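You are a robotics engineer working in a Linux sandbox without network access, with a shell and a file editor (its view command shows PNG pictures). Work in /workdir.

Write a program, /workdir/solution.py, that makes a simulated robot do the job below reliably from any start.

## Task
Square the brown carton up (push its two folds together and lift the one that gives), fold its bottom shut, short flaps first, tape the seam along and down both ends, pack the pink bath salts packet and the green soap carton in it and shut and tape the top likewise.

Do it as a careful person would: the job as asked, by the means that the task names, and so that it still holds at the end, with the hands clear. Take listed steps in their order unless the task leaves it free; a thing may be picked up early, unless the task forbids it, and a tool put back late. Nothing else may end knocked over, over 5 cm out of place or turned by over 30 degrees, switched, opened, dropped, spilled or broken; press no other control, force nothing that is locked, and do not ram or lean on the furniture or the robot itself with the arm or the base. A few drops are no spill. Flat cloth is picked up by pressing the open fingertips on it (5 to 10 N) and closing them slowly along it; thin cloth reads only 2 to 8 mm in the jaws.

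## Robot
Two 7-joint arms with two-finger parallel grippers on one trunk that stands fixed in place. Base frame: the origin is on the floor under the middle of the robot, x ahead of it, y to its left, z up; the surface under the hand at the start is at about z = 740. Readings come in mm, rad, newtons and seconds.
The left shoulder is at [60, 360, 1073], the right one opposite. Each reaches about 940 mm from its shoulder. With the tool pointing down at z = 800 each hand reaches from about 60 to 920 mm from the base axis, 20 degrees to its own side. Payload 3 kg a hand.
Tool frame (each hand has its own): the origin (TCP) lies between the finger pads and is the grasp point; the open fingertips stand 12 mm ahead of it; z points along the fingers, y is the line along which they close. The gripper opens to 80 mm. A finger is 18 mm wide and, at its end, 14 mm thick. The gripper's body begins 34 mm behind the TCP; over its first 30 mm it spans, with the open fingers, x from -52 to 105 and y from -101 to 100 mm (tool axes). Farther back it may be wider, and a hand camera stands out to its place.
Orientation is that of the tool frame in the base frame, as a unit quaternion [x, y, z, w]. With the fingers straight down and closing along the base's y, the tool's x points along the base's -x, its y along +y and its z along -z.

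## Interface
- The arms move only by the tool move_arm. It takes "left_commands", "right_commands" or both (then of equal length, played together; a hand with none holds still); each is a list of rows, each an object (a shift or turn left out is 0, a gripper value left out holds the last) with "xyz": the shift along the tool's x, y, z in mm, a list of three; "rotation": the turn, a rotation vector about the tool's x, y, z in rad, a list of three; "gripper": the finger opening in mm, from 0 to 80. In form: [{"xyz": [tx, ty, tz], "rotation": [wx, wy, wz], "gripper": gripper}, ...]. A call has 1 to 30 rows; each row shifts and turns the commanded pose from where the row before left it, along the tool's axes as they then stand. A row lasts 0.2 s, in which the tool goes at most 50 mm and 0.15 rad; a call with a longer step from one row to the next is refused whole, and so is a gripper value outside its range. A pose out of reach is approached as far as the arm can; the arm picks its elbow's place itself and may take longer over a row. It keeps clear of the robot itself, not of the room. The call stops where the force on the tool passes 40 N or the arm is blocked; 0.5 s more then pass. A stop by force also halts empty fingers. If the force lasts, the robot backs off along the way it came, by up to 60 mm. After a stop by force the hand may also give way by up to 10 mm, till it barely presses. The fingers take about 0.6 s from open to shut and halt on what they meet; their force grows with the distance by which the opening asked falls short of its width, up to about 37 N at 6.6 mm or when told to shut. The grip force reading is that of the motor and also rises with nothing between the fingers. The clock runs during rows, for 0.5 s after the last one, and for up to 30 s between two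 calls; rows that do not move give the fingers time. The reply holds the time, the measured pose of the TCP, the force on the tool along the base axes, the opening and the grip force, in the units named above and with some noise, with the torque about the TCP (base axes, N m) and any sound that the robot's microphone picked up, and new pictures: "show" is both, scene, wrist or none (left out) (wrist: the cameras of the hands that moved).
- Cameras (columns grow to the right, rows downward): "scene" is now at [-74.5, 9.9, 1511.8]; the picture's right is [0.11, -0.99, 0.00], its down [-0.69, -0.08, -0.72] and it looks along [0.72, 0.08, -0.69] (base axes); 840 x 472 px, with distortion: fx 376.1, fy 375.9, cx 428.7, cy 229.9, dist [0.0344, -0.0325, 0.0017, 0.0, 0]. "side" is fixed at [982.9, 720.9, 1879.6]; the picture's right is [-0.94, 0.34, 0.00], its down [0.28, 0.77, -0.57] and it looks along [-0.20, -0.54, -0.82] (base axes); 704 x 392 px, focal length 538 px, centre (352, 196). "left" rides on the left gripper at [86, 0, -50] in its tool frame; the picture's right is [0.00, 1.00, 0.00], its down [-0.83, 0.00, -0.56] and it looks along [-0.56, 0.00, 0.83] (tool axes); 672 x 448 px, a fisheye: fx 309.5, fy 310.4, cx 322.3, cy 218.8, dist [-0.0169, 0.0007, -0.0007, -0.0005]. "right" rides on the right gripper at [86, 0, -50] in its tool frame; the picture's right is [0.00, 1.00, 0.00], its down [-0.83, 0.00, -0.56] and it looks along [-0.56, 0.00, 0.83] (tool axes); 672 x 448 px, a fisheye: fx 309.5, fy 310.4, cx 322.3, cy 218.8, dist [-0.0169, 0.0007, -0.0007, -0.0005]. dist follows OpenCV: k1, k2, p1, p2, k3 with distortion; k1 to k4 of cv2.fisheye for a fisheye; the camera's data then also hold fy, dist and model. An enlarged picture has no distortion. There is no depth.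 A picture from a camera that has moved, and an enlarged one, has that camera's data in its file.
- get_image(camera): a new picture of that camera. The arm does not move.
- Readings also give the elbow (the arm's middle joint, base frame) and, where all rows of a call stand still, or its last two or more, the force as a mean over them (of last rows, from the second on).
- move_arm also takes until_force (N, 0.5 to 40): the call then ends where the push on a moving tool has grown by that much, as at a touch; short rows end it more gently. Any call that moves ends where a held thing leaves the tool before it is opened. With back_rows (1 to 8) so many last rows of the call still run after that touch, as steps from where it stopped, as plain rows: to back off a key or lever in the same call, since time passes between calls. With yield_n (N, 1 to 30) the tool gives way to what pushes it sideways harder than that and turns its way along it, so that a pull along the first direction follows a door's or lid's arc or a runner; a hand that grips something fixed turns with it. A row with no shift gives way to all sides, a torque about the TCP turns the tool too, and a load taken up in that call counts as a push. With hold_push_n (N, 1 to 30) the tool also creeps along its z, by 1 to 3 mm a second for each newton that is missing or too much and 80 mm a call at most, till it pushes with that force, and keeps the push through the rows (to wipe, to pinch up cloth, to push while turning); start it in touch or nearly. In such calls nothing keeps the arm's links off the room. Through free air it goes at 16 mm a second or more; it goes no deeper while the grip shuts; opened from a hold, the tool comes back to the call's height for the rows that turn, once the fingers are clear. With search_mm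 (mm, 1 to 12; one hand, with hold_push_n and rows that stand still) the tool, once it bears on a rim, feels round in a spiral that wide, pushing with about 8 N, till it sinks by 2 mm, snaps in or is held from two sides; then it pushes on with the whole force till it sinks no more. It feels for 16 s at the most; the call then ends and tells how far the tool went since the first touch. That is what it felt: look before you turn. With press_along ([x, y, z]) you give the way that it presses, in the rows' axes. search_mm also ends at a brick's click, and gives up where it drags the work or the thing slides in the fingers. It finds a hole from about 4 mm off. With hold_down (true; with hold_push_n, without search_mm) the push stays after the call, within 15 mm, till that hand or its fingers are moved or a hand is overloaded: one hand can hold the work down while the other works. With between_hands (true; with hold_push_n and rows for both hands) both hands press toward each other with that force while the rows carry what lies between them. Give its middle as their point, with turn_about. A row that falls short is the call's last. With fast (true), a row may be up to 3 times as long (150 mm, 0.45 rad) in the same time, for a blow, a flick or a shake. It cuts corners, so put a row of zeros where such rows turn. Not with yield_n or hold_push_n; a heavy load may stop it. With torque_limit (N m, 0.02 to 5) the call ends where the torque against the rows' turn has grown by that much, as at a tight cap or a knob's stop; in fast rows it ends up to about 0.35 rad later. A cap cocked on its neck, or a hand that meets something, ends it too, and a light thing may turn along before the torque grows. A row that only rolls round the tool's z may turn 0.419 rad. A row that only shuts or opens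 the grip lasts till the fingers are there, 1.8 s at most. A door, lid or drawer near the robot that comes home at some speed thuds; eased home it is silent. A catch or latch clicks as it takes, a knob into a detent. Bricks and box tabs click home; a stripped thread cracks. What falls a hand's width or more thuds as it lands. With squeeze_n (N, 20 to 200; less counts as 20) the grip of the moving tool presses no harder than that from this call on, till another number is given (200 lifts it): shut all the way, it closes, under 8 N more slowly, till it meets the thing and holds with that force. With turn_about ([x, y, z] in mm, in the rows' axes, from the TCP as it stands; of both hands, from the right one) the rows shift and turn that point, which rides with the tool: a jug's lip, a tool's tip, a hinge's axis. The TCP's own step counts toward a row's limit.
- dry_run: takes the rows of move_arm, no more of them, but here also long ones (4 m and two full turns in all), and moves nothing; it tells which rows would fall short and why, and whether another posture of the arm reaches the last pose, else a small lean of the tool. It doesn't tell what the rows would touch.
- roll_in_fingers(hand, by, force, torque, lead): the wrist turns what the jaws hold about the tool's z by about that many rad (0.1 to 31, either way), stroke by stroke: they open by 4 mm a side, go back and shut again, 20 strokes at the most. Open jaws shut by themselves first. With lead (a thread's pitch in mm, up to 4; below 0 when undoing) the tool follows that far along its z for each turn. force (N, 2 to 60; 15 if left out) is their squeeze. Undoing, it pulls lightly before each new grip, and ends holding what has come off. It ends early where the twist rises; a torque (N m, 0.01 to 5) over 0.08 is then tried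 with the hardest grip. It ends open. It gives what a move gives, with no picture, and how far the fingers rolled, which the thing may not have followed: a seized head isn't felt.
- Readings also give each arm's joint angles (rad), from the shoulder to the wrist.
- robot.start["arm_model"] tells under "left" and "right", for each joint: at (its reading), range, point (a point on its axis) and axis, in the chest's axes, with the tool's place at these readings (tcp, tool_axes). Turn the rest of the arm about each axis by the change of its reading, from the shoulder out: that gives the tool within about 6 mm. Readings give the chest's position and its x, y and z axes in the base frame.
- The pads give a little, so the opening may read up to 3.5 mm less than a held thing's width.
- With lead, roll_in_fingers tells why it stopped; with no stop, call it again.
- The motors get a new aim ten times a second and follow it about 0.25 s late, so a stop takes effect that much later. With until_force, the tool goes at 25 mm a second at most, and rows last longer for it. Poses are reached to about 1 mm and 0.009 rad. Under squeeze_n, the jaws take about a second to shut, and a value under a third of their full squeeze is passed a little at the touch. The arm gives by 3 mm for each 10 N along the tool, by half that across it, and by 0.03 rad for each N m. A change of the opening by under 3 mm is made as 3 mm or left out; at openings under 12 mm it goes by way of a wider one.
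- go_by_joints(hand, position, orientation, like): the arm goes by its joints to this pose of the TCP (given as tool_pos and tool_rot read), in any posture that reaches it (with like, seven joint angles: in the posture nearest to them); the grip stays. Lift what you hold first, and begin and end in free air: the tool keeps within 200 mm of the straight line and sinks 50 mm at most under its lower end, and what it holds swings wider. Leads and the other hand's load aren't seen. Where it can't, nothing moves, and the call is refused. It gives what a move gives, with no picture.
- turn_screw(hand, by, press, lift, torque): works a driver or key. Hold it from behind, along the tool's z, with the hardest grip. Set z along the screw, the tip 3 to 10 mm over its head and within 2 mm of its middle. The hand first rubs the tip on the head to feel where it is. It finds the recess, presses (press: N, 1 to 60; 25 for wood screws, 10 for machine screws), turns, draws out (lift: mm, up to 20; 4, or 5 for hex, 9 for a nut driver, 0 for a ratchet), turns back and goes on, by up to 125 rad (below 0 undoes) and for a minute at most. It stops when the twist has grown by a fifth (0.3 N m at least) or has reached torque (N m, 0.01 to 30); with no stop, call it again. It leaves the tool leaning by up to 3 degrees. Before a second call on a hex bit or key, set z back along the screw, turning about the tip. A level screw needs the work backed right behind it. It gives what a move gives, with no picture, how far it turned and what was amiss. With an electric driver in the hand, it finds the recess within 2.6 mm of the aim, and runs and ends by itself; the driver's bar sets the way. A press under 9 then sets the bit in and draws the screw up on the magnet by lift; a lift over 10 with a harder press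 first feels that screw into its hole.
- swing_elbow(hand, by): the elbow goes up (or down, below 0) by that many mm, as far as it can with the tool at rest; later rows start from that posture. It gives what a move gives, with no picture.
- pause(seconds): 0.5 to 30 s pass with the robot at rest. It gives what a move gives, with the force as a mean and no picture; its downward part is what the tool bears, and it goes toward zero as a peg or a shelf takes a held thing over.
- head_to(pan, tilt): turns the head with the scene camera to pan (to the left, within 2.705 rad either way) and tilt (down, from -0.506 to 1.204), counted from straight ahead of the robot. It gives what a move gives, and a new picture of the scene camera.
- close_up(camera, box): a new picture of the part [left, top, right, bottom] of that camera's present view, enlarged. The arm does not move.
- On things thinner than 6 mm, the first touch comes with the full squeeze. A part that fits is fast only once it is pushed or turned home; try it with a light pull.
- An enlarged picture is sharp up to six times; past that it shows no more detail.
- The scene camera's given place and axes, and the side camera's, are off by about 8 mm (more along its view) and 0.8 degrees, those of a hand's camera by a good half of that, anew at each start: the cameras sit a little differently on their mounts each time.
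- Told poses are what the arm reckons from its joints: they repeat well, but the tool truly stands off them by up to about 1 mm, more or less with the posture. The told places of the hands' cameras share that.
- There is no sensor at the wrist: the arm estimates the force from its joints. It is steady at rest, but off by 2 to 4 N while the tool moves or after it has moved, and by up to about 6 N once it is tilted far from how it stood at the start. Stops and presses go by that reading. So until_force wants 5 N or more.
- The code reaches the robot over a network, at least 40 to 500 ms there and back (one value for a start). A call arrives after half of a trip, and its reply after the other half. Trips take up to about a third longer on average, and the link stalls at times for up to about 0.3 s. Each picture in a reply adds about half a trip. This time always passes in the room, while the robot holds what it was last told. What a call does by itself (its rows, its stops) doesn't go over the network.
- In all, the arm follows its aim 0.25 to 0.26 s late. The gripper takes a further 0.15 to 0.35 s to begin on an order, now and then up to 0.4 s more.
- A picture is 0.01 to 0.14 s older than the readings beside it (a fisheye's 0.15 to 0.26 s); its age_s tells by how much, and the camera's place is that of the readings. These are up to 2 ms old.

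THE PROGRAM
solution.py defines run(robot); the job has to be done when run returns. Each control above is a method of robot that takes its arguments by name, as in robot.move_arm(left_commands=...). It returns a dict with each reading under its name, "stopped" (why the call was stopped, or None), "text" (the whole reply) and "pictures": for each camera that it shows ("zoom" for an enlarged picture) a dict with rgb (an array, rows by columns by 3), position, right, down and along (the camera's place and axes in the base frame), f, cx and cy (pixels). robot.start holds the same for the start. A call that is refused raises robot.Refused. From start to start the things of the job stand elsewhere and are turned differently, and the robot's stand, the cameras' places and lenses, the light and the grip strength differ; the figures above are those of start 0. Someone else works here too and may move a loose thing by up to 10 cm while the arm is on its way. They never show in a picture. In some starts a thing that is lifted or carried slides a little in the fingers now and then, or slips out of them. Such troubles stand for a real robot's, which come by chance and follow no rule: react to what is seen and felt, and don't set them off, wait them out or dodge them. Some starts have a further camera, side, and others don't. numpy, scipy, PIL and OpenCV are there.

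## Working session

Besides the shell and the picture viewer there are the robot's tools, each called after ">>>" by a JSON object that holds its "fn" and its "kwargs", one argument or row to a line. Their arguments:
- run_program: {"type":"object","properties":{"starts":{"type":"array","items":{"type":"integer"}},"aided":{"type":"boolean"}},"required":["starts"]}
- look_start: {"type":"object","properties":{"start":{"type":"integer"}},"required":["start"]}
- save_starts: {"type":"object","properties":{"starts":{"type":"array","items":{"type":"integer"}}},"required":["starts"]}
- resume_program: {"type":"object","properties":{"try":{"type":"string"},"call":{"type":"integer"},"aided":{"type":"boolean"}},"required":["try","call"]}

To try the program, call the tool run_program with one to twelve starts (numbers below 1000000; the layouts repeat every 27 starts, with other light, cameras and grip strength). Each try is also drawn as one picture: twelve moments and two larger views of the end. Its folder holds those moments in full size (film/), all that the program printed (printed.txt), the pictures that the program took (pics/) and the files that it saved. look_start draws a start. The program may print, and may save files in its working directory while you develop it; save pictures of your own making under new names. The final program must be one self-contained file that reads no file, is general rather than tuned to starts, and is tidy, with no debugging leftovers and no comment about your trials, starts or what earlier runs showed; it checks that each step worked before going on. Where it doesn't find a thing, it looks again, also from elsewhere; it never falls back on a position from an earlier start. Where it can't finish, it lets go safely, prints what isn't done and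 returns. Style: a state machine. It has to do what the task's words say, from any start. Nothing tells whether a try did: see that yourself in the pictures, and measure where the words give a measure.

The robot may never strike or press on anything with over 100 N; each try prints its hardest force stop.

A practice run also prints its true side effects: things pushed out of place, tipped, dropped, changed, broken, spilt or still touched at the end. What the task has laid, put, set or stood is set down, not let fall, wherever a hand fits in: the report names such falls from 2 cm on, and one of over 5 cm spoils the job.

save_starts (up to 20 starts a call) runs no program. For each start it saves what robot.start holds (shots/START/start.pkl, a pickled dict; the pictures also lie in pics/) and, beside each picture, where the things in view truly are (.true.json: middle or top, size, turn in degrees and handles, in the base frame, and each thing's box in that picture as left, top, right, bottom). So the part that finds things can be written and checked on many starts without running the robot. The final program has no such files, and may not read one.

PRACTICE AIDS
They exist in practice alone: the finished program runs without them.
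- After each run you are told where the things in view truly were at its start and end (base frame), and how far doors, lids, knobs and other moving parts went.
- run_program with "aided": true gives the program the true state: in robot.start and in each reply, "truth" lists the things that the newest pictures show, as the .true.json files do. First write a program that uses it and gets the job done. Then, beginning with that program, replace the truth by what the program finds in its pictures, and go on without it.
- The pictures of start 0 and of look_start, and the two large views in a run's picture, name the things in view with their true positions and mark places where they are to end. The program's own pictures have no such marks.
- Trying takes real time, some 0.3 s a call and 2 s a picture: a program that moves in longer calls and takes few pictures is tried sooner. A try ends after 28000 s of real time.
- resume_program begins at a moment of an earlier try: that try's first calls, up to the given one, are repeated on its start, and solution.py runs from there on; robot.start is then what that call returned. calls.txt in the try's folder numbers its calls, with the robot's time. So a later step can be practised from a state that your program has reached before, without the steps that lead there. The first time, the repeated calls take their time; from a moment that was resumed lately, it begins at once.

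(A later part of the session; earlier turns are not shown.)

```bash
cd /workdir/dev; ls -la; wc -l *.py; cat build.py
```

```text
total 224
drwxr-xr-x 2 agent agent  4096 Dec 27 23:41 .
drwxr-xr-x 8 agent agent  4096 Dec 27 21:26 ..
-rwxr-xr-x 1 agent agent   955 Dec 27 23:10 build.py
-rw-r--r-- 1 agent agent  5334 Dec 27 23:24 dbg.py
-rw-r--r-- 1 agent agent   881 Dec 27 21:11 e1.py
-rw-r--r-- 1 agent agent  1046 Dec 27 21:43 e10.py
-rw-r--r-- 1 agent agent   861 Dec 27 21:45 e11.py
-rw-r--r-- 1 agent agent  1692 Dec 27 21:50 e12.py
-rw-r--r-- 1 agent agent  1213 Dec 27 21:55 e13.py
-rw-r--r-- 1 agent agent   652 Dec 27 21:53 e14.py
-rw-r--r-- 1 agent agent   743 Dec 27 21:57 e15.py
-rw-r--r-- 1 agent agent   976 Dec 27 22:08 e16.py
-rw-r--r-- 1 agent agent   763 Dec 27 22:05 e17.py
-rw-r--r-- 1 agent agent   497 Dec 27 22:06 e18.py
-rw-r--r-- 1 agent agent   699 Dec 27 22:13 e19.py
-rw-r--r-- 1 agent agent   754 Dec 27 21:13 e2.py
-rw-r--r-- 1 agent agent  1954 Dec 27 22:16 e20.py
-rw-r--r-- 1 agent agent  1125 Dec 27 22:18 e21.py
-rw-r--r-- 1 agent agent  1367 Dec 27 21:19 e3.py
-rw-r--r-- 1 agent agent   385 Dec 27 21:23 e4.py
-rw-r--r-- 1 agent agent   673 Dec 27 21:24 e5.py
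-rw-r--r-- 1 agent agent  1487 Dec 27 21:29 e6.py
-rw-r--r-- 1 agent agent  1220 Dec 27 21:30 e7.py
-rw-r--r-- 1 agent agent  1056 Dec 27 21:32 e8.py
-rw-r--r-- 1 agent agent   611 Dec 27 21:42 e9.py
-rw-r--r-- 1 agent agent  1297 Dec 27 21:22 kin.py
-rw-r--r-- 1 agent agent  1327 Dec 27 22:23 lay.py
-rw-r--r-- 1 agent agent 11373 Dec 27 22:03 lib.py
-rwxr-xr-x 1 agent agent   141 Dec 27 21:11 mk.sh
-rw-r--r-- 1 agent agent   630 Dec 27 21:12 mont.py
-rw-r--r-- 1 agent agent   679 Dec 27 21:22 off.py
-rw-r--r-- 1 agent agent 11154 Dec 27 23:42 p1_base.py
-rw-r--r-- 1 agent agent  4686 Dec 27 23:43 p2_things.py
-rw-r--r-- 1 agent agent  6082 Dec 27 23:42 p3_sight.py
-rw-r--r-- 1 agent agent  8469 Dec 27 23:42 p3a_fit.py
-rw-r--r-- 1 agent agent 27078 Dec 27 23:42 p4_job.py
-rw-r--r-- 1 agent agent  3437 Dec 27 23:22 sim.py
-rw-r--r-- 1 agent agent   734 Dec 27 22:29 t1.py
-rw-r--r-- 1 agent agent  2486 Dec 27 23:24 truth_sight.py
-rw-r--r-- 1 agent agent  1541 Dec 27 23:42 vt.py
-rw-r--r-- 1 agent agent   899 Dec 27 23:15 x1.py
    12 build.py
    85 dbg.py
    22 e1.py
    20 e10.py
    18 e11.py
    25 e12.py
    19 e13.py
     8 e14.py
    12 e15.py
    17 e16.py
    13 e17.py
     7 e18.py
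    11 e19.py
    17 e2.py
    27 e20.py
    20 e21.py
    28 e3.py
     9 e4.py
    14 e5.py
    24 e6.py
    25 e7.py
    24 e8.py
     9 e9.py
    24 kin.py
    24 lay.py
   162 lib.py
    13 mont.py
    13 off.py
   257 p1_base.py
   126 p2_things.py
   115 p3_sight.py
   162 p3a_fit.py
   513 p4_job.py
    50 sim.py
    15 t1.py
    37 truth_sight.py
    23 vt.py
    17 x1.py
  2017 total
#!/usr/bin/env python3
# build.py [truth|dev|final] [v=state,state] [r=RUN:CALL] [stop=state]
import sys,base64,glob,py_compile
mode=sys.argv[1]; o=dict(a.split('=') for a in sys.argv[2:]); R=lambda f:open('/workdir/dev/'+f).read()
s=R('p1_base.py')+R('p2_things.py')+R('truth_sight.py' if mode=='truth' else 'p3_sight.py')+R('p4_job.py')
if mode=='final': s+='\n\ndef run(robot):\n    Job(robot).run()\n'
else:
    s+=R('dbg.py')+(R('dbg_sight.py') if mode=='dev' else '')+(R(o['x']) if 'x' in o else ''); res=None
    if 'r' in o:
        run,c=o['r'].split(':'); res=base64.b64encode(open(glob.glob(f'/workdir/runs/{run}_*/**/state_{int(c):03d}.pkl',recursive=True)[0],'rb').read()).decode()
    s+=f"\nTRACE.update({o.get('t','').split(',')!r})\nVERBOSE.update({o.get('v','').split(',')!r})\ndef run(robot): dev_run(robot,{res!r},{o.get('stop')!r})\n"
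open('/workdir/solution.py','w').write(s); py_compile.compile('/workdir/solution.py',doraise=True)
```

```bash
cd /workdir/dev; cat p1_base.py
```

```text
"""Square a flat carton up, tape its bottom, pack two packets in it and tape its top.

Lengths are in mm and angles in degrees unless said otherwise; places are in the base frame.
"""
from dataclasses import dataclass, replace

import cv2
import numpy as np
from scipy.spatial.transform import Rotation

# ---------------------------------------------------------------- measures

TABLE = 740.0
BOARD = 3.5                         # thickness of the cardboard
LENGTH, WIDTH, HEIGHT = 210.0, 150.0, 101.0     # the carton, inside its creases
FLAP = 76.2                         # from its crease to its edge
END = LENGTH / 2 + BOARD            # middle of the carton to the outside of an end wall
SIDE = WIDTH / 2 + BOARD            # ... and of a long wall
PACKETS = {'pink': (105.0, 52.0, 42.0), 'green': (90.0, 54.0, 32.0)}

# The tape gun's frame: x to its nose, z up while it lies on its side plate.
GUN_MIDDLE = 29.0                   # height of that frame's origin over the table
GUN_GRASP = np.array([-40.0, -16.5, -3.0])
GUN_ROLLER = np.array([141.0, -51.0, 0.0])
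ROLLER_RADIUS = 12.0
BLADE = np.array([-11.0, 25.0])     # from the roller's axis

X, Y, Z = np.eye(3)
HANDS = ('left', 'right')
FINGERTIP = 12.0                    # ahead of the tool's origin

# Headings of the carton's seam: across the robot for the short flaps and for packing,
# nearly straight ahead for the long flaps and for taping.
ACROSS, AHEAD = -90.0, -20.0

# Arm postures without the last joint: hand from above, and hand from the side.
FROM_ABOVE = {'left': (0.3, 0.2, 0.0, 2.0, 0.0, 1.0), 'right': (0.2, 0.3, 0.0, 1.9, 0.0, 0.9)}
FROM_SIDE = {'left': (0.1, 0.9, 0.3, 1.7, 1.8, 1.2), 'right': (-0.2, 0.8, 0.0, 1.9, 1.4, 1.7)}
AT_REST = {'left': (0.2, -0.6, 0.0, 2.6, 0.0, 1.1), 'right': (-0.5, -0.5, 0.0, 2.5, 0.0, 1.1)}
PARKED = {'left': np.array([400.0, 430.0, 1100.0]), 'right': np.array([400.0, -560.0, 1100.0])}


class Trouble(Exception):
    """A step did not go as it should."""


# ---------------------------------------------------------------- geometry

def vec(*values):
    return np.array(values, float)


def unit(v):
    return v / np.linalg.norm(v)


def cos(degrees):
    return np.cos(np.radians(degrees))


def sin(degrees):
    return np.sin(np.radians(degrees))


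def heading(degrees):
    return vec(cos(degrees), sin(degrees), 0)


def bearing(v):
    return np.degrees(np.arctan2(v[1], v[0]))


def wrap(degrees, period=360):
    return (degrees + period / 2) % period - period / 2


def rot(axis, degrees):
    return Rotation.from_rotvec(unit(axis) * np.radians(degrees)).as_matrix()


def frame(z, x):
    """Tool axes with the fingers along z and the camera toward x."""
    z = unit(z)
    x = unit(x - z * (x @ z))
    return np.column_stack([x, np.cross(z, x), z])


def pitched(toward, pitch, camera_up=True):
    """Tool axes pointing in a level direction, dipped by pitch, the fingers side by side."""
    up = Z * cos(pitch) + toward * sin(pitch)
    return frame(toward * cos(pitch) - Z * sin(pitch), up if camera_up else -up)


def touching(point, axes, part):
    """The pose with these axes that puts a part of the tool at a point."""
    return point - axes @ part, axes


def shifted(pose, by):
    return pose[0] + by, pose[1]


# ---------------------------------------------------------------- arms

class Kinematics:
    """One arm, from the joint axes that the robot tells."""

    def __init__(self, model, chest, chest_axes):
        self.zero = vec(*model['at'])
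        self.low, self.high = np.array(model['range']).T
        self.points = np.array(model['point']) @ chest_axes + chest
        self.axes = np.array([unit(vec(*a)) for a in model['axis']]) @ chest_axes
        self.tcp = vec(*model['tcp']) @ chest_axes + chest
        self.tool = Rotation.from_matrix((np.array(model['tool_axes']) @ chest_axes).T).as_matrix()

    def forward(self, q):
        """The tool's place and axes, and each joint's place and axis."""
        turn, shift, points, axes = np.eye(3), np.zeros(3), [], []
        joints = Rotation.from_rotvec(self.axes * (q - self.zero)[:, None]).as_matrix()
        for joint, point, axis in zip(joints, self.points, self.axes):
            points.append(turn @ point + shift)
            axes.append(turn @ axis)
            shift = shift + turn @ (point - joint @ point)
            turn = turn @ joint
        return turn @ self.tcp + shift, turn @ self.tool, np.array(points), np.array(axes)

    def inverse(self, pose, q):
        """Joint angles near q that reach the pose, or None."""
        for i in range(60):
            place, turn, points, axes = self.forward(q)
            error = np.r_[(pose[0] - place) / 300, Rotation.from_matrix(pose[1] @ turn.T).as_rotvec()]
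            if np.linalg.norm(error) < 1e-3 and i >= 8:
                break
            jacobian = np.vstack([np.cross(axes, place - points).T / 300, axes.T])
            step = jacobian.T @ np.linalg.solve(jacobian @ jacobian.T + 1e-3 * np.eye(6), error)
            if i < 50:
                inward = 0.02 / (q - self.low + 0.05) ** 2 - 0.02 / (self.high - q + 0.05) ** 2
                step += (np.eye(7) - np.linalg.pinv(jacobian) @ jacobian) @ np.clip(inward, -0.2, 0.2)
            q = np.clip(q + step * min(1, 0.4 / np.abs(step).max()), self.low + 0.02, self.high - 0.02)
        return q if np.linalg.norm(error) < 5e-3 else None

    def solve(self, pose, posture):
        """Joint angles that reach the pose in about this posture, or None."""
        seeds = [vec(*posture, roll) for roll in np.linspace(self.low[6] + 0.2, self.high[6] - 0.2, 9)]
        seed = max(seeds, key=lambda q: np.trace(self.forward(q)[1].T @ pose[1]))
        return self.inverse(pose, seed)

    def margin(self, q):
        return -1.0 if q is None else np.minimum(q - self.low, self.high - q).min()


class Arms:
    """Moves the hands through poses (place, axes) given in the base frame."""

    def __init__(self, robot):
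        self.robot = robot
        self.readings = robot.start
        self.aims = {}      # the commanded poses, which differ from the measured ones under load
        chest, axes = vec(*robot.start['chest position']), np.array(robot.start['chest axes'], float)
        self.model = {h: Kinematics(robot.start['arm_model'][h], chest, axes) for h in HANDS}

    def call(self, control, **arguments):
        try:
            reply = getattr(self.robot, control)(**arguments)
        except self.robot.Refused as refusal:
            raise Trouble(f'{control} was refused: {refusal}')
        if 'left_tool_pos' in reply:
            self.readings = reply
        return reply

    def pose(self, hand):
        return (vec(*self.readings[hand + '_tool_pos']),
                Rotation.from_quat(self.readings[hand + '_tool_rot']).as_matrix())

    def joints(self, hand):
        return vec(*self.readings[hand + '_joint angles'])

    def force(self, hand):
        return vec(*self.readings[hand + '_force'])

    def opening(self, hand):
        return self.readings[hand + '_opening']

    def go(self, step=40, turn=0.14, opening=None, rest=0, loaded=False, **options):
        """Moves left= and right= in step through a pose or a list of poses each.

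        loaded: go on from the commanded pose, so that a push already made is kept.
        """
        ways = {h: options.pop(h) for h in HANDS if h in options}
        ways = {h: way if isinstance(way, list) else [way] for h, way in ways.items()}
        at = {h: self.aims[h] if loaded and h in self.aims else self.pose(h) for h in ways}
        rows = {h: [] for h in ways}
        for goals in zip(*ways.values()):
            legs = {h: (goal[0] - at[h][0], Rotation.from_matrix(at[h][1].T @ goal[1]).as_rotvec())
                    for h, goal in zip(ways, goals)}
            count = int(np.ceil(max(max(np.linalg.norm(shift) / step, np.linalg.norm(spin) / turn, 1e-6)
                                    for shift, spin in legs.values())))
            for (h, (shift, spin)), goal in zip(legs.items(), goals):
                axes = at[h][1]
                for _ in range(count):
                    rows[h].append({'xyz': (axes.T @ shift / count).tolist(), 'rotation': (spin / count).tolist()})
                    axes = axes @ Rotation.from_rotvec(spin / count).as_matrix()
                at[h] = goal
        for h in ways:
            rows[h] += [{'xyz': [0, 0, 0]} for _ in range(rest)]
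            if opening is not None:
                rows[h][0]['gripper'] = opening
        total = len(next(iter(rows.values())))
        for part in np.array_split(np.arange(total), int(np.ceil(total / 30))):
            reply = self.call('move_arm', **{h + '_commands': [rows[h][i] for i in part] for h in ways}, **options)
            if reply['stopped']:
                self.aims = {}
                raise Trouble('the arm was stopped: ' + reply['stopped'])
        for h in ways:
            self.aims[h] = at[h]
            place, axes = self.pose(h)
            if (np.linalg.norm(place - at[h][0]) > 20
                    or Rotation.from_matrix(axes.T @ at[h][1]).magnitude() > 0.15):
                self.aims = {}
                raise Trouble(f'the {h} hand fell short of its aim')

    def follow(self, poses, **options):
        """Moves through a list of {hand: pose}."""
        self.go(**{h: [p[h] for p in poses] for h in poses[0]}, **options)

    def swing(self, posture, **options):
        """Moves left= and right= straight through free air, turning the way that the joints allow."""
        goals = {h: options.pop(h) for h in HANDS if h in options}
        ways = {}
        for h, goal in goals.items():
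            model, start, place = self.model[h], self.joints(h), self.pose(h)[0]
            end = model.solve(goal, posture[h])
            if end is None:
                raise Trouble(f'the {h} hand cannot reach its aim')
            ways[h] = [(place + (goal[0] - place) * f, model.forward(start + (end - start) * f)[1])
                       for f in (0.2, 0.4, 0.6, 0.8)] + [goal]
        self.go(**ways, **options)

    def raise_hands(self, by, *hands):
        self.go(**{h: shifted(self.pose(h), Z * by) for h in hands})

    def grip(self, hand, opening, squeeze=200):
        self.call('move_arm', **{hand + '_commands': [{'gripper': opening}]}, squeeze_n=squeeze)
        return self.opening(hand)

    def park(self, *hands):
        """Takes hands that are in free air out of the head camera's way, with the elbows up."""
        goals = {h: (PARKED[h], frame(-Z, -X)) for h in hands or HANDS}
        away = {h: goal for h, goal in goals.items() if np.linalg.norm(self.pose(h)[0] - goal[0]) > 10}
        if away:
            self.swing(FROM_ABOVE, **away)
        for hand, (place, axes) in goals.items():
            posture = self.model[hand].solve((place, axes), AT_REST[hand])
            if np.abs(self.joints(hand) - posture).max() > 0.3:
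                self.call('go_by_joints', hand=hand, position=place.tolist(),
                          orientation=Rotation.from_matrix(axes).as_quat().tolist(), like=posture.tolist())
                self.aims.pop(hand, None)
```

```bash
cd /workdir/dev; cat p2_things.py p3a_fit.py
```

```text
# ---------------------------------------------------------------- the things of the job

def block(xs, ys, zs):
    return np.array([(x, y, z) for x in xs for y in ys for z in zs], float)


def cylinder(x, y, radius, zs):
    return np.array([(x + radius * cos(a), y + radius * sin(a), z) for a in range(0, 360, 15) for z in zs])


def rounded(xs, ys, zs, by):
    """A block with its edges taken off."""
    inner = [np.array(span) + (by, -by) for span in (xs, ys, zs)]
    return np.vstack([block(xs, *inner[1:]), block(inner[0], ys, inner[2]), block(*inner[:2], zs)])


@dataclass(frozen=True)
class Thing:
    """Something on the table: its middle and the heading of its long axis."""
    x: float
    y: float
    yaw: float

    @property
    def along(self):
        return heading(self.yaw)

    @property
    def across(self):
        return heading(self.yaw + 90)

    def at(self, along=0.0, across=0.0, z=TABLE):
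        return vec(self.x, self.y, z) + self.along * along + self.across * across

    def apart(self, other):
        return np.hypot(self.x - other.x, self.y - other.y)

    def moved(self, to):
        return replace(self, x=to.x, y=to.y, yaw=to.yaw)


@dataclass(frozen=True)
class Carton(Thing):
    """lie: 'flat', 'lying' (opened, on a long wall), 'down' (bottom up) or 'up'.

    The flap angles are those of the upper flaps, inward from upright: the long ones on the
    side of -across and +across, the short ones at the end of -along and +along.
    """
    lie: str = 'flat'
    corner: float = 90.0
    long: tuple = (0.0, 0.0)
    short: tuple = (0.0, 0.0)

    @property
    def crease(self):
        """Height of the upper edge of the walls."""
        return TABLE + HEIGHT + (FLAP if self.lie == 'down' else BOARD / 2)

    @property
    def lid(self):
        """Height of the upper flaps' outside when they are shut."""
        return self.crease + BOARD / 2

    def parts(self):
        """Its walls and flaps, each as the corners of a block."""
        corner = 2 if self.lie == 'flat' else self.corner
        if self.lie in ('flat', 'lying'):
            middle, axis = self.at(z=TABLE + BOARD + WIDTH / 2 * sin(corner)), -self.across
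        else:
            middle, axis = self.at(z=self.crease - HEIGHT / 2), Z
        lengthways = self.along * LENGTH
        crossways = (self.along * cos(corner) + np.cross(axis, self.along) * sin(corner)) * WIDTH
        walls = [(-crossways, lengthways, 0), (crossways, lengthways, 0),
                 (-lengthways, crossways, BOARD), (lengthways, crossways, BOARD)]
        parts = []
        for (offset, span, sunk), angle in zip(walls, (*self.long, *self.short)):
            hinge, half, thick = unit(span), np.linalg.norm(span) / 2, (-BOARD / 2, BOARD / 2)
            outward = unit(offset - hinge * (offset @ hinge))
            centre = middle + (offset + outward * BOARD) / 2
            parts.append(block((-half, half), (-HEIGHT / 2, HEIGHT / 2), thick) @ [hinge, axis, outward] + centre)
            for up, bent in ((axis, angle), (-axis, 90 if self.lie == 'up' else 0)):
                axes = [hinge, up * cos(bent) - outward * sin(bent), up * sin(bent) + outward * cos(bent)]
                parts.append(block((3 - half, half - 3), (0, FLAP), thick) @ axes + centre + up * (HEIGHT / 2 - sunk))
        return parts


@dataclass(frozen=True)
class Packet(Thing):
    size: tuple = (0.0, 0.0, 0.0)       # along, across and up, as it lies
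    floor: float = TABLE

    def parts(self):
        return [np.array([self.at(a * self.size[0] / 2, b * self.size[1] / 2, self.floor + c * self.size[2])
                          for a, b, c in block((-1, 1), (-1, 1), (0, 1))])]

    def distance(self, points):
        local = (points - self.at(z=self.floor + self.size[2] / 2)) @ np.array([self.along, self.across, Z]).T
        return np.linalg.norm(np.maximum(np.abs(local) - vec(*self.size) / 2, 0), axis=1).min()


@dataclass(frozen=True)
class Gun(Thing):
    plate_up: bool = False

    HANDLE = rounded((-153, -24), (-28, -7), (-15, 16), 2.7)
    ROLL = cylinder(35, 10.5, 54.5, (-24.5, 24.5))
    ROLLER = cylinder(*GUN_ROLLER[:2], ROLLER_RADIUS, (-24, 25))

    @property
    def pose(self):
        side = -1 if self.plate_up else 1
        return self.at(z=TABLE + GUN_MIDDLE), np.column_stack([self.along, self.across * side, Z * side])

    def parts(self):
        place, axes = self.pose
        return [part @ axes.T + place for part in (self.HANDLE, self.ROLL, self.ROLLER)]


@dataclass(frozen=True)
class Room:
    """The free part of the table: x of its near edge and of what stands behind, y of its left end."""
    near: float
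    far: float
    left: float


# ---------------------------------------------------------------- pictures

def ramp(values, low, high):
    return np.clip((values - low) / (high - low), 0, 1)


class View:
    """An enlarged picture, its colours taken against the table's white."""

    def __init__(self, picture, white, error=np.zeros(6)):
        self.picture, self.error = picture, error
        self.height, self.width = picture['rgb'].shape[:2]
        self.clutter = np.zeros((self.height, self.width), np.float32)     # where the backdrop misleads
        self.colour = cv2.GaussianBlur(picture['rgb'].astype(np.float32), (0, 0), 0.7) / np.float32(white)

    def camera(self, error=None):
        """The camera's place and axes, put right by a shift and by a turn in degrees."""
        error = self.error if error is None else error
        axes = np.array([self.picture[k] for k in ('right', 'down', 'along')], float)
        u, _, vt = np.linalg.svd(axes)
        return self.picture['position'] + error[:3], u @ vt @ Rotation.from_rotvec(error[3:], degrees=True).as_matrix().T

    def project(self, parts, error=None):
        place, axes = self.camera(error)
        centre = vec(self.picture['cx'], self.picture['cy']) - 0.5
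        rays = [(np.asarray(part) - place) @ axes.T for part in parts]
        return [ray[..., :2] / ray[..., 2:] * self.picture['f'] + centre for ray in rays]

    def ground(self, pixel, z):
        place, axes = self.camera()
        ray = vec(*(pixel + 0.5 - vec(self.picture['cx'], self.picture['cy'])), self.picture['f']) @ axes
        return place + ray * (z - place[2]) / ray[2]

    def taken_over(self, other, image):
        """An image that goes with another view of the same camera, as this view sees it."""
        pixels = np.float32([(0, 0), (100, 0), (0, 100), (100, 100)]) + (self.width / 2, self.height / 2)
        there = other.project([[self.ground(p, TABLE) for p in pixels]])[0]
        return cv2.warpPerspective(image, cv2.getPerspectiveTransform(np.float32(there), np.float32(pixels)),
                                   (self.width, self.height))

    def votes(self, ink, scale):
        """For and against each pixel's being covered by the thing, at a smaller scale."""
        return cv2.resize(np.minimum(ink * 2 - 1, 1 - self.clutter), None, fx=scale, fy=scale, interpolation=cv2.INTER_AREA)

    def ink(self, kind):
        """For each pixel, from 0 to 1, how much it looks like this stuff."""
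        r, g, b = np.log(np.moveaxis(self.colour, 2, 0) + 0.03)
        dark = ramp(self.colour.max(axis=2), 0.55, 0.3)
        if kind == 'black':
            return dark * ramp(r - b, 0.35, 0.2)
        if kind == 'pink':
            return ramp(r - g, 0.06, 0.22) * ramp(g - b, 0.12, 0.04)
        if kind == 'green':
            return ramp(g - r, 0.06, 0.26) * ramp(g - b, 0.03, 0.13)
        if kind == 'gun':
            return np.maximum(ramp(r - b, 0.3, 0.8), dark)
        if kind == 'tape':
            return ramp(r - b, 0.72, 0.9) * ramp(g - b, 0.2, 0.3)
        if kind == 'table':
            return ramp(np.maximum(abs(r - b), abs(r - g)), 0.14, 0.08) * ramp(self.colour.min(axis=2), 0.45, 0.6)
        return np.maximum(ramp(r - b, 0.1, 0.42) * ramp(g - b, 0.0, 0.08) * ramp(r - g, -0.05, 0.03), dark)

    def cover(self, parts, scale=1.0):
        return draw([p * scale for p in self.project(parts)], (round(self.height * scale), round(self.width * scale)))


def draw(parts, shape):
    mask = np.zeros(shape, np.uint8)
    for pixels in parts:
        cv2.fillConvexPoly(mask, cv2.convexHull(np.round(pixels * 8).astype(np.int32)), 1, shift=3)
    return mask


def sample(image, pixels):
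    pixels = pixels.astype(np.float32)
    return cv2.remap(image.astype(np.float32), pixels[..., 0], pixels[..., 1], cv2.INTER_LINEAR,
                     borderMode=cv2.BORDER_REPLICATE)


class Outline:
    """Points on the outline of convex parts in a picture, and the edges of the ink near them."""

    def __init__(self, parts, ink, clutter, reach):
        corners, ends, first = np.vstack(parts), [], 0
        for pixels in parts:
            hull = first + cv2.convexHull(pixels.astype(np.float32), returnPoints=False)[:, 0]
            for a, b in zip(hull, np.roll(hull, -1)):
                count = int(np.linalg.norm(corners[b] - corners[a]) / 4 + 0.5)
                ends += [(a, b, (i + 0.5) / count) for i in range(count)]
            first += len(pixels)
        a, b, share = np.array(ends).T
        self.a, self.b, self.share = a.astype(int), b.astype(int), share[:, None]
        points, side = self.points(parts), corners[self.b] - corners[self.a]
        self.normals = side[:, ::-1] * (1, -1) / np.linalg.norm(side, axis=1)[:, None]
        beyond = points[:, None] + self.normals[:, None] * [[2.5], [5]]
        outside = sample(draw(parts, ink.shape) + clutter, beyond).max(axis=1) < 0.3
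        self.seen = outside & np.all((points > 3) & (points < np.array(ink.shape[::-1]) - 4), axis=1)

        offsets = np.arange(-reach - 3, reach + 3.1, 0.5)
        profiles = sample(ink, points[:, None] + self.normals[:, None] * offsets[:, None])
        kernel = np.float32([[1, 2, 3, 4, 4, 3, 0, -3, -4, -4, -3, -2, -1]]) / 17
        steps = cv2.filter2D(profiles, -1, kernel, borderType=cv2.BORDER_REPLICATE)
        best = 6 + np.argmax((steps * (1 - 0.4 * (offsets / reach) ** 2))[:, 6:-6], axis=1)
        before, peak, after = (steps[np.arange(len(best)), best + i] for i in (-1, 0, 1))
        self.found = offsets[best] + 0.5 * np.clip((after - before) / np.maximum(2 * (2 * peak - before - after), 1e-3), -1, 1)
        self.weights = ramp(peak, 0.15, 0.5) * self.seen
        self.edges = (points * self.normals).sum(axis=1) + self.found

    def points(self, parts):
        corners = np.vstack(parts)
        return corners[self.a] * (1 - self.share) + corners[self.b] * self.share

    def misses(self, parts):
        return (self.points(parts) * self.normals).sum(axis=1) - self.edges


def fit(drawn, views, inks, guess, spread, reaches=(16, 12, 8, 5, 3, 3)):
    """Fits numbers so that the parts drawn from them, in each picture, match the ink's edges.

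    Returns the numbers, and the share of the outlines that then lies on an edge.
    """
    guess, spread = vec(*guess), vec(*spread)
    numbers = guess.copy()
    for reach in reaches:
        outlines = [Outline(parts, ink, view.clutter, reach) for parts, view, ink in zip(drawn(numbers), views, inks)]

        def misses(trial):
            return np.concatenate([o.misses(parts) for o, parts in zip(outlines, drawn(trial))])

        miss, weights = misses(numbers), np.concatenate([o.weights for o in outlines])
        slopes = np.column_stack([(misses(numbers + step) - miss) / 0.01 for step in np.diag(spread) * 0.01])
        change, prior = np.zeros(len(guess)), (numbers - guess) / spread
        for scale in (reach, reach / 2, reach / 3, reach / 3):
            pull = slopes.T * weights / (1 + ((miss + slopes @ change) / scale) ** 2) ** 2 / 10
            change = -np.linalg.solve(pull @ slopes + np.eye(len(guess)), pull @ miss + prior)
        numbers += change * spread
    hits = (abs(miss + slopes @ change) < 2) & (weights > 0.3)
    return numbers, hits.sum() / max(1, sum(o.seen.sum() for o in outlines))


def search(view, ink, candidates, radius):
    """Slides each candidate's outline over the ink. Returns the one that covers it best, in its place."""
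    scale = min(1.0, 220 / view.width)
    votes = view.votes(ink, scale)
    rows, columns = np.indices(votes.shape)
    best = []
    for thing in candidates:
        parts = thing.parts()
        middle = thing.at(z=np.vstack(parts)[:, 2].mean())
        anchor = view.project([middle])[0] * scale
        pixels = [p * scale - anchor for p in view.project(parts)]
        half = int(np.abs(np.vstack(pixels)).max()) + 2
        mask = draw([p + half for p in pixels], (2 * half + 1, 2 * half + 1))
        scores = cv2.filter2D(votes, -1, mask.astype(np.float32), borderType=cv2.BORDER_CONSTANT)
        within = radius * scale * view.picture['f'] / np.linalg.norm(middle - view.camera()[0])
        scores[np.hypot(columns - anchor[0], rows - anchor[1]) > within] = -np.inf
        row, column = np.unravel_index(np.argmax(scores), scores.shape)
        x, y, _ = view.ground(vec(column, row) / scale, middle[2])
        best.append((scores[row, column], replace(thing, x=x, y=y)))
    return max(best, key=lambda b: b[0])[1]
```

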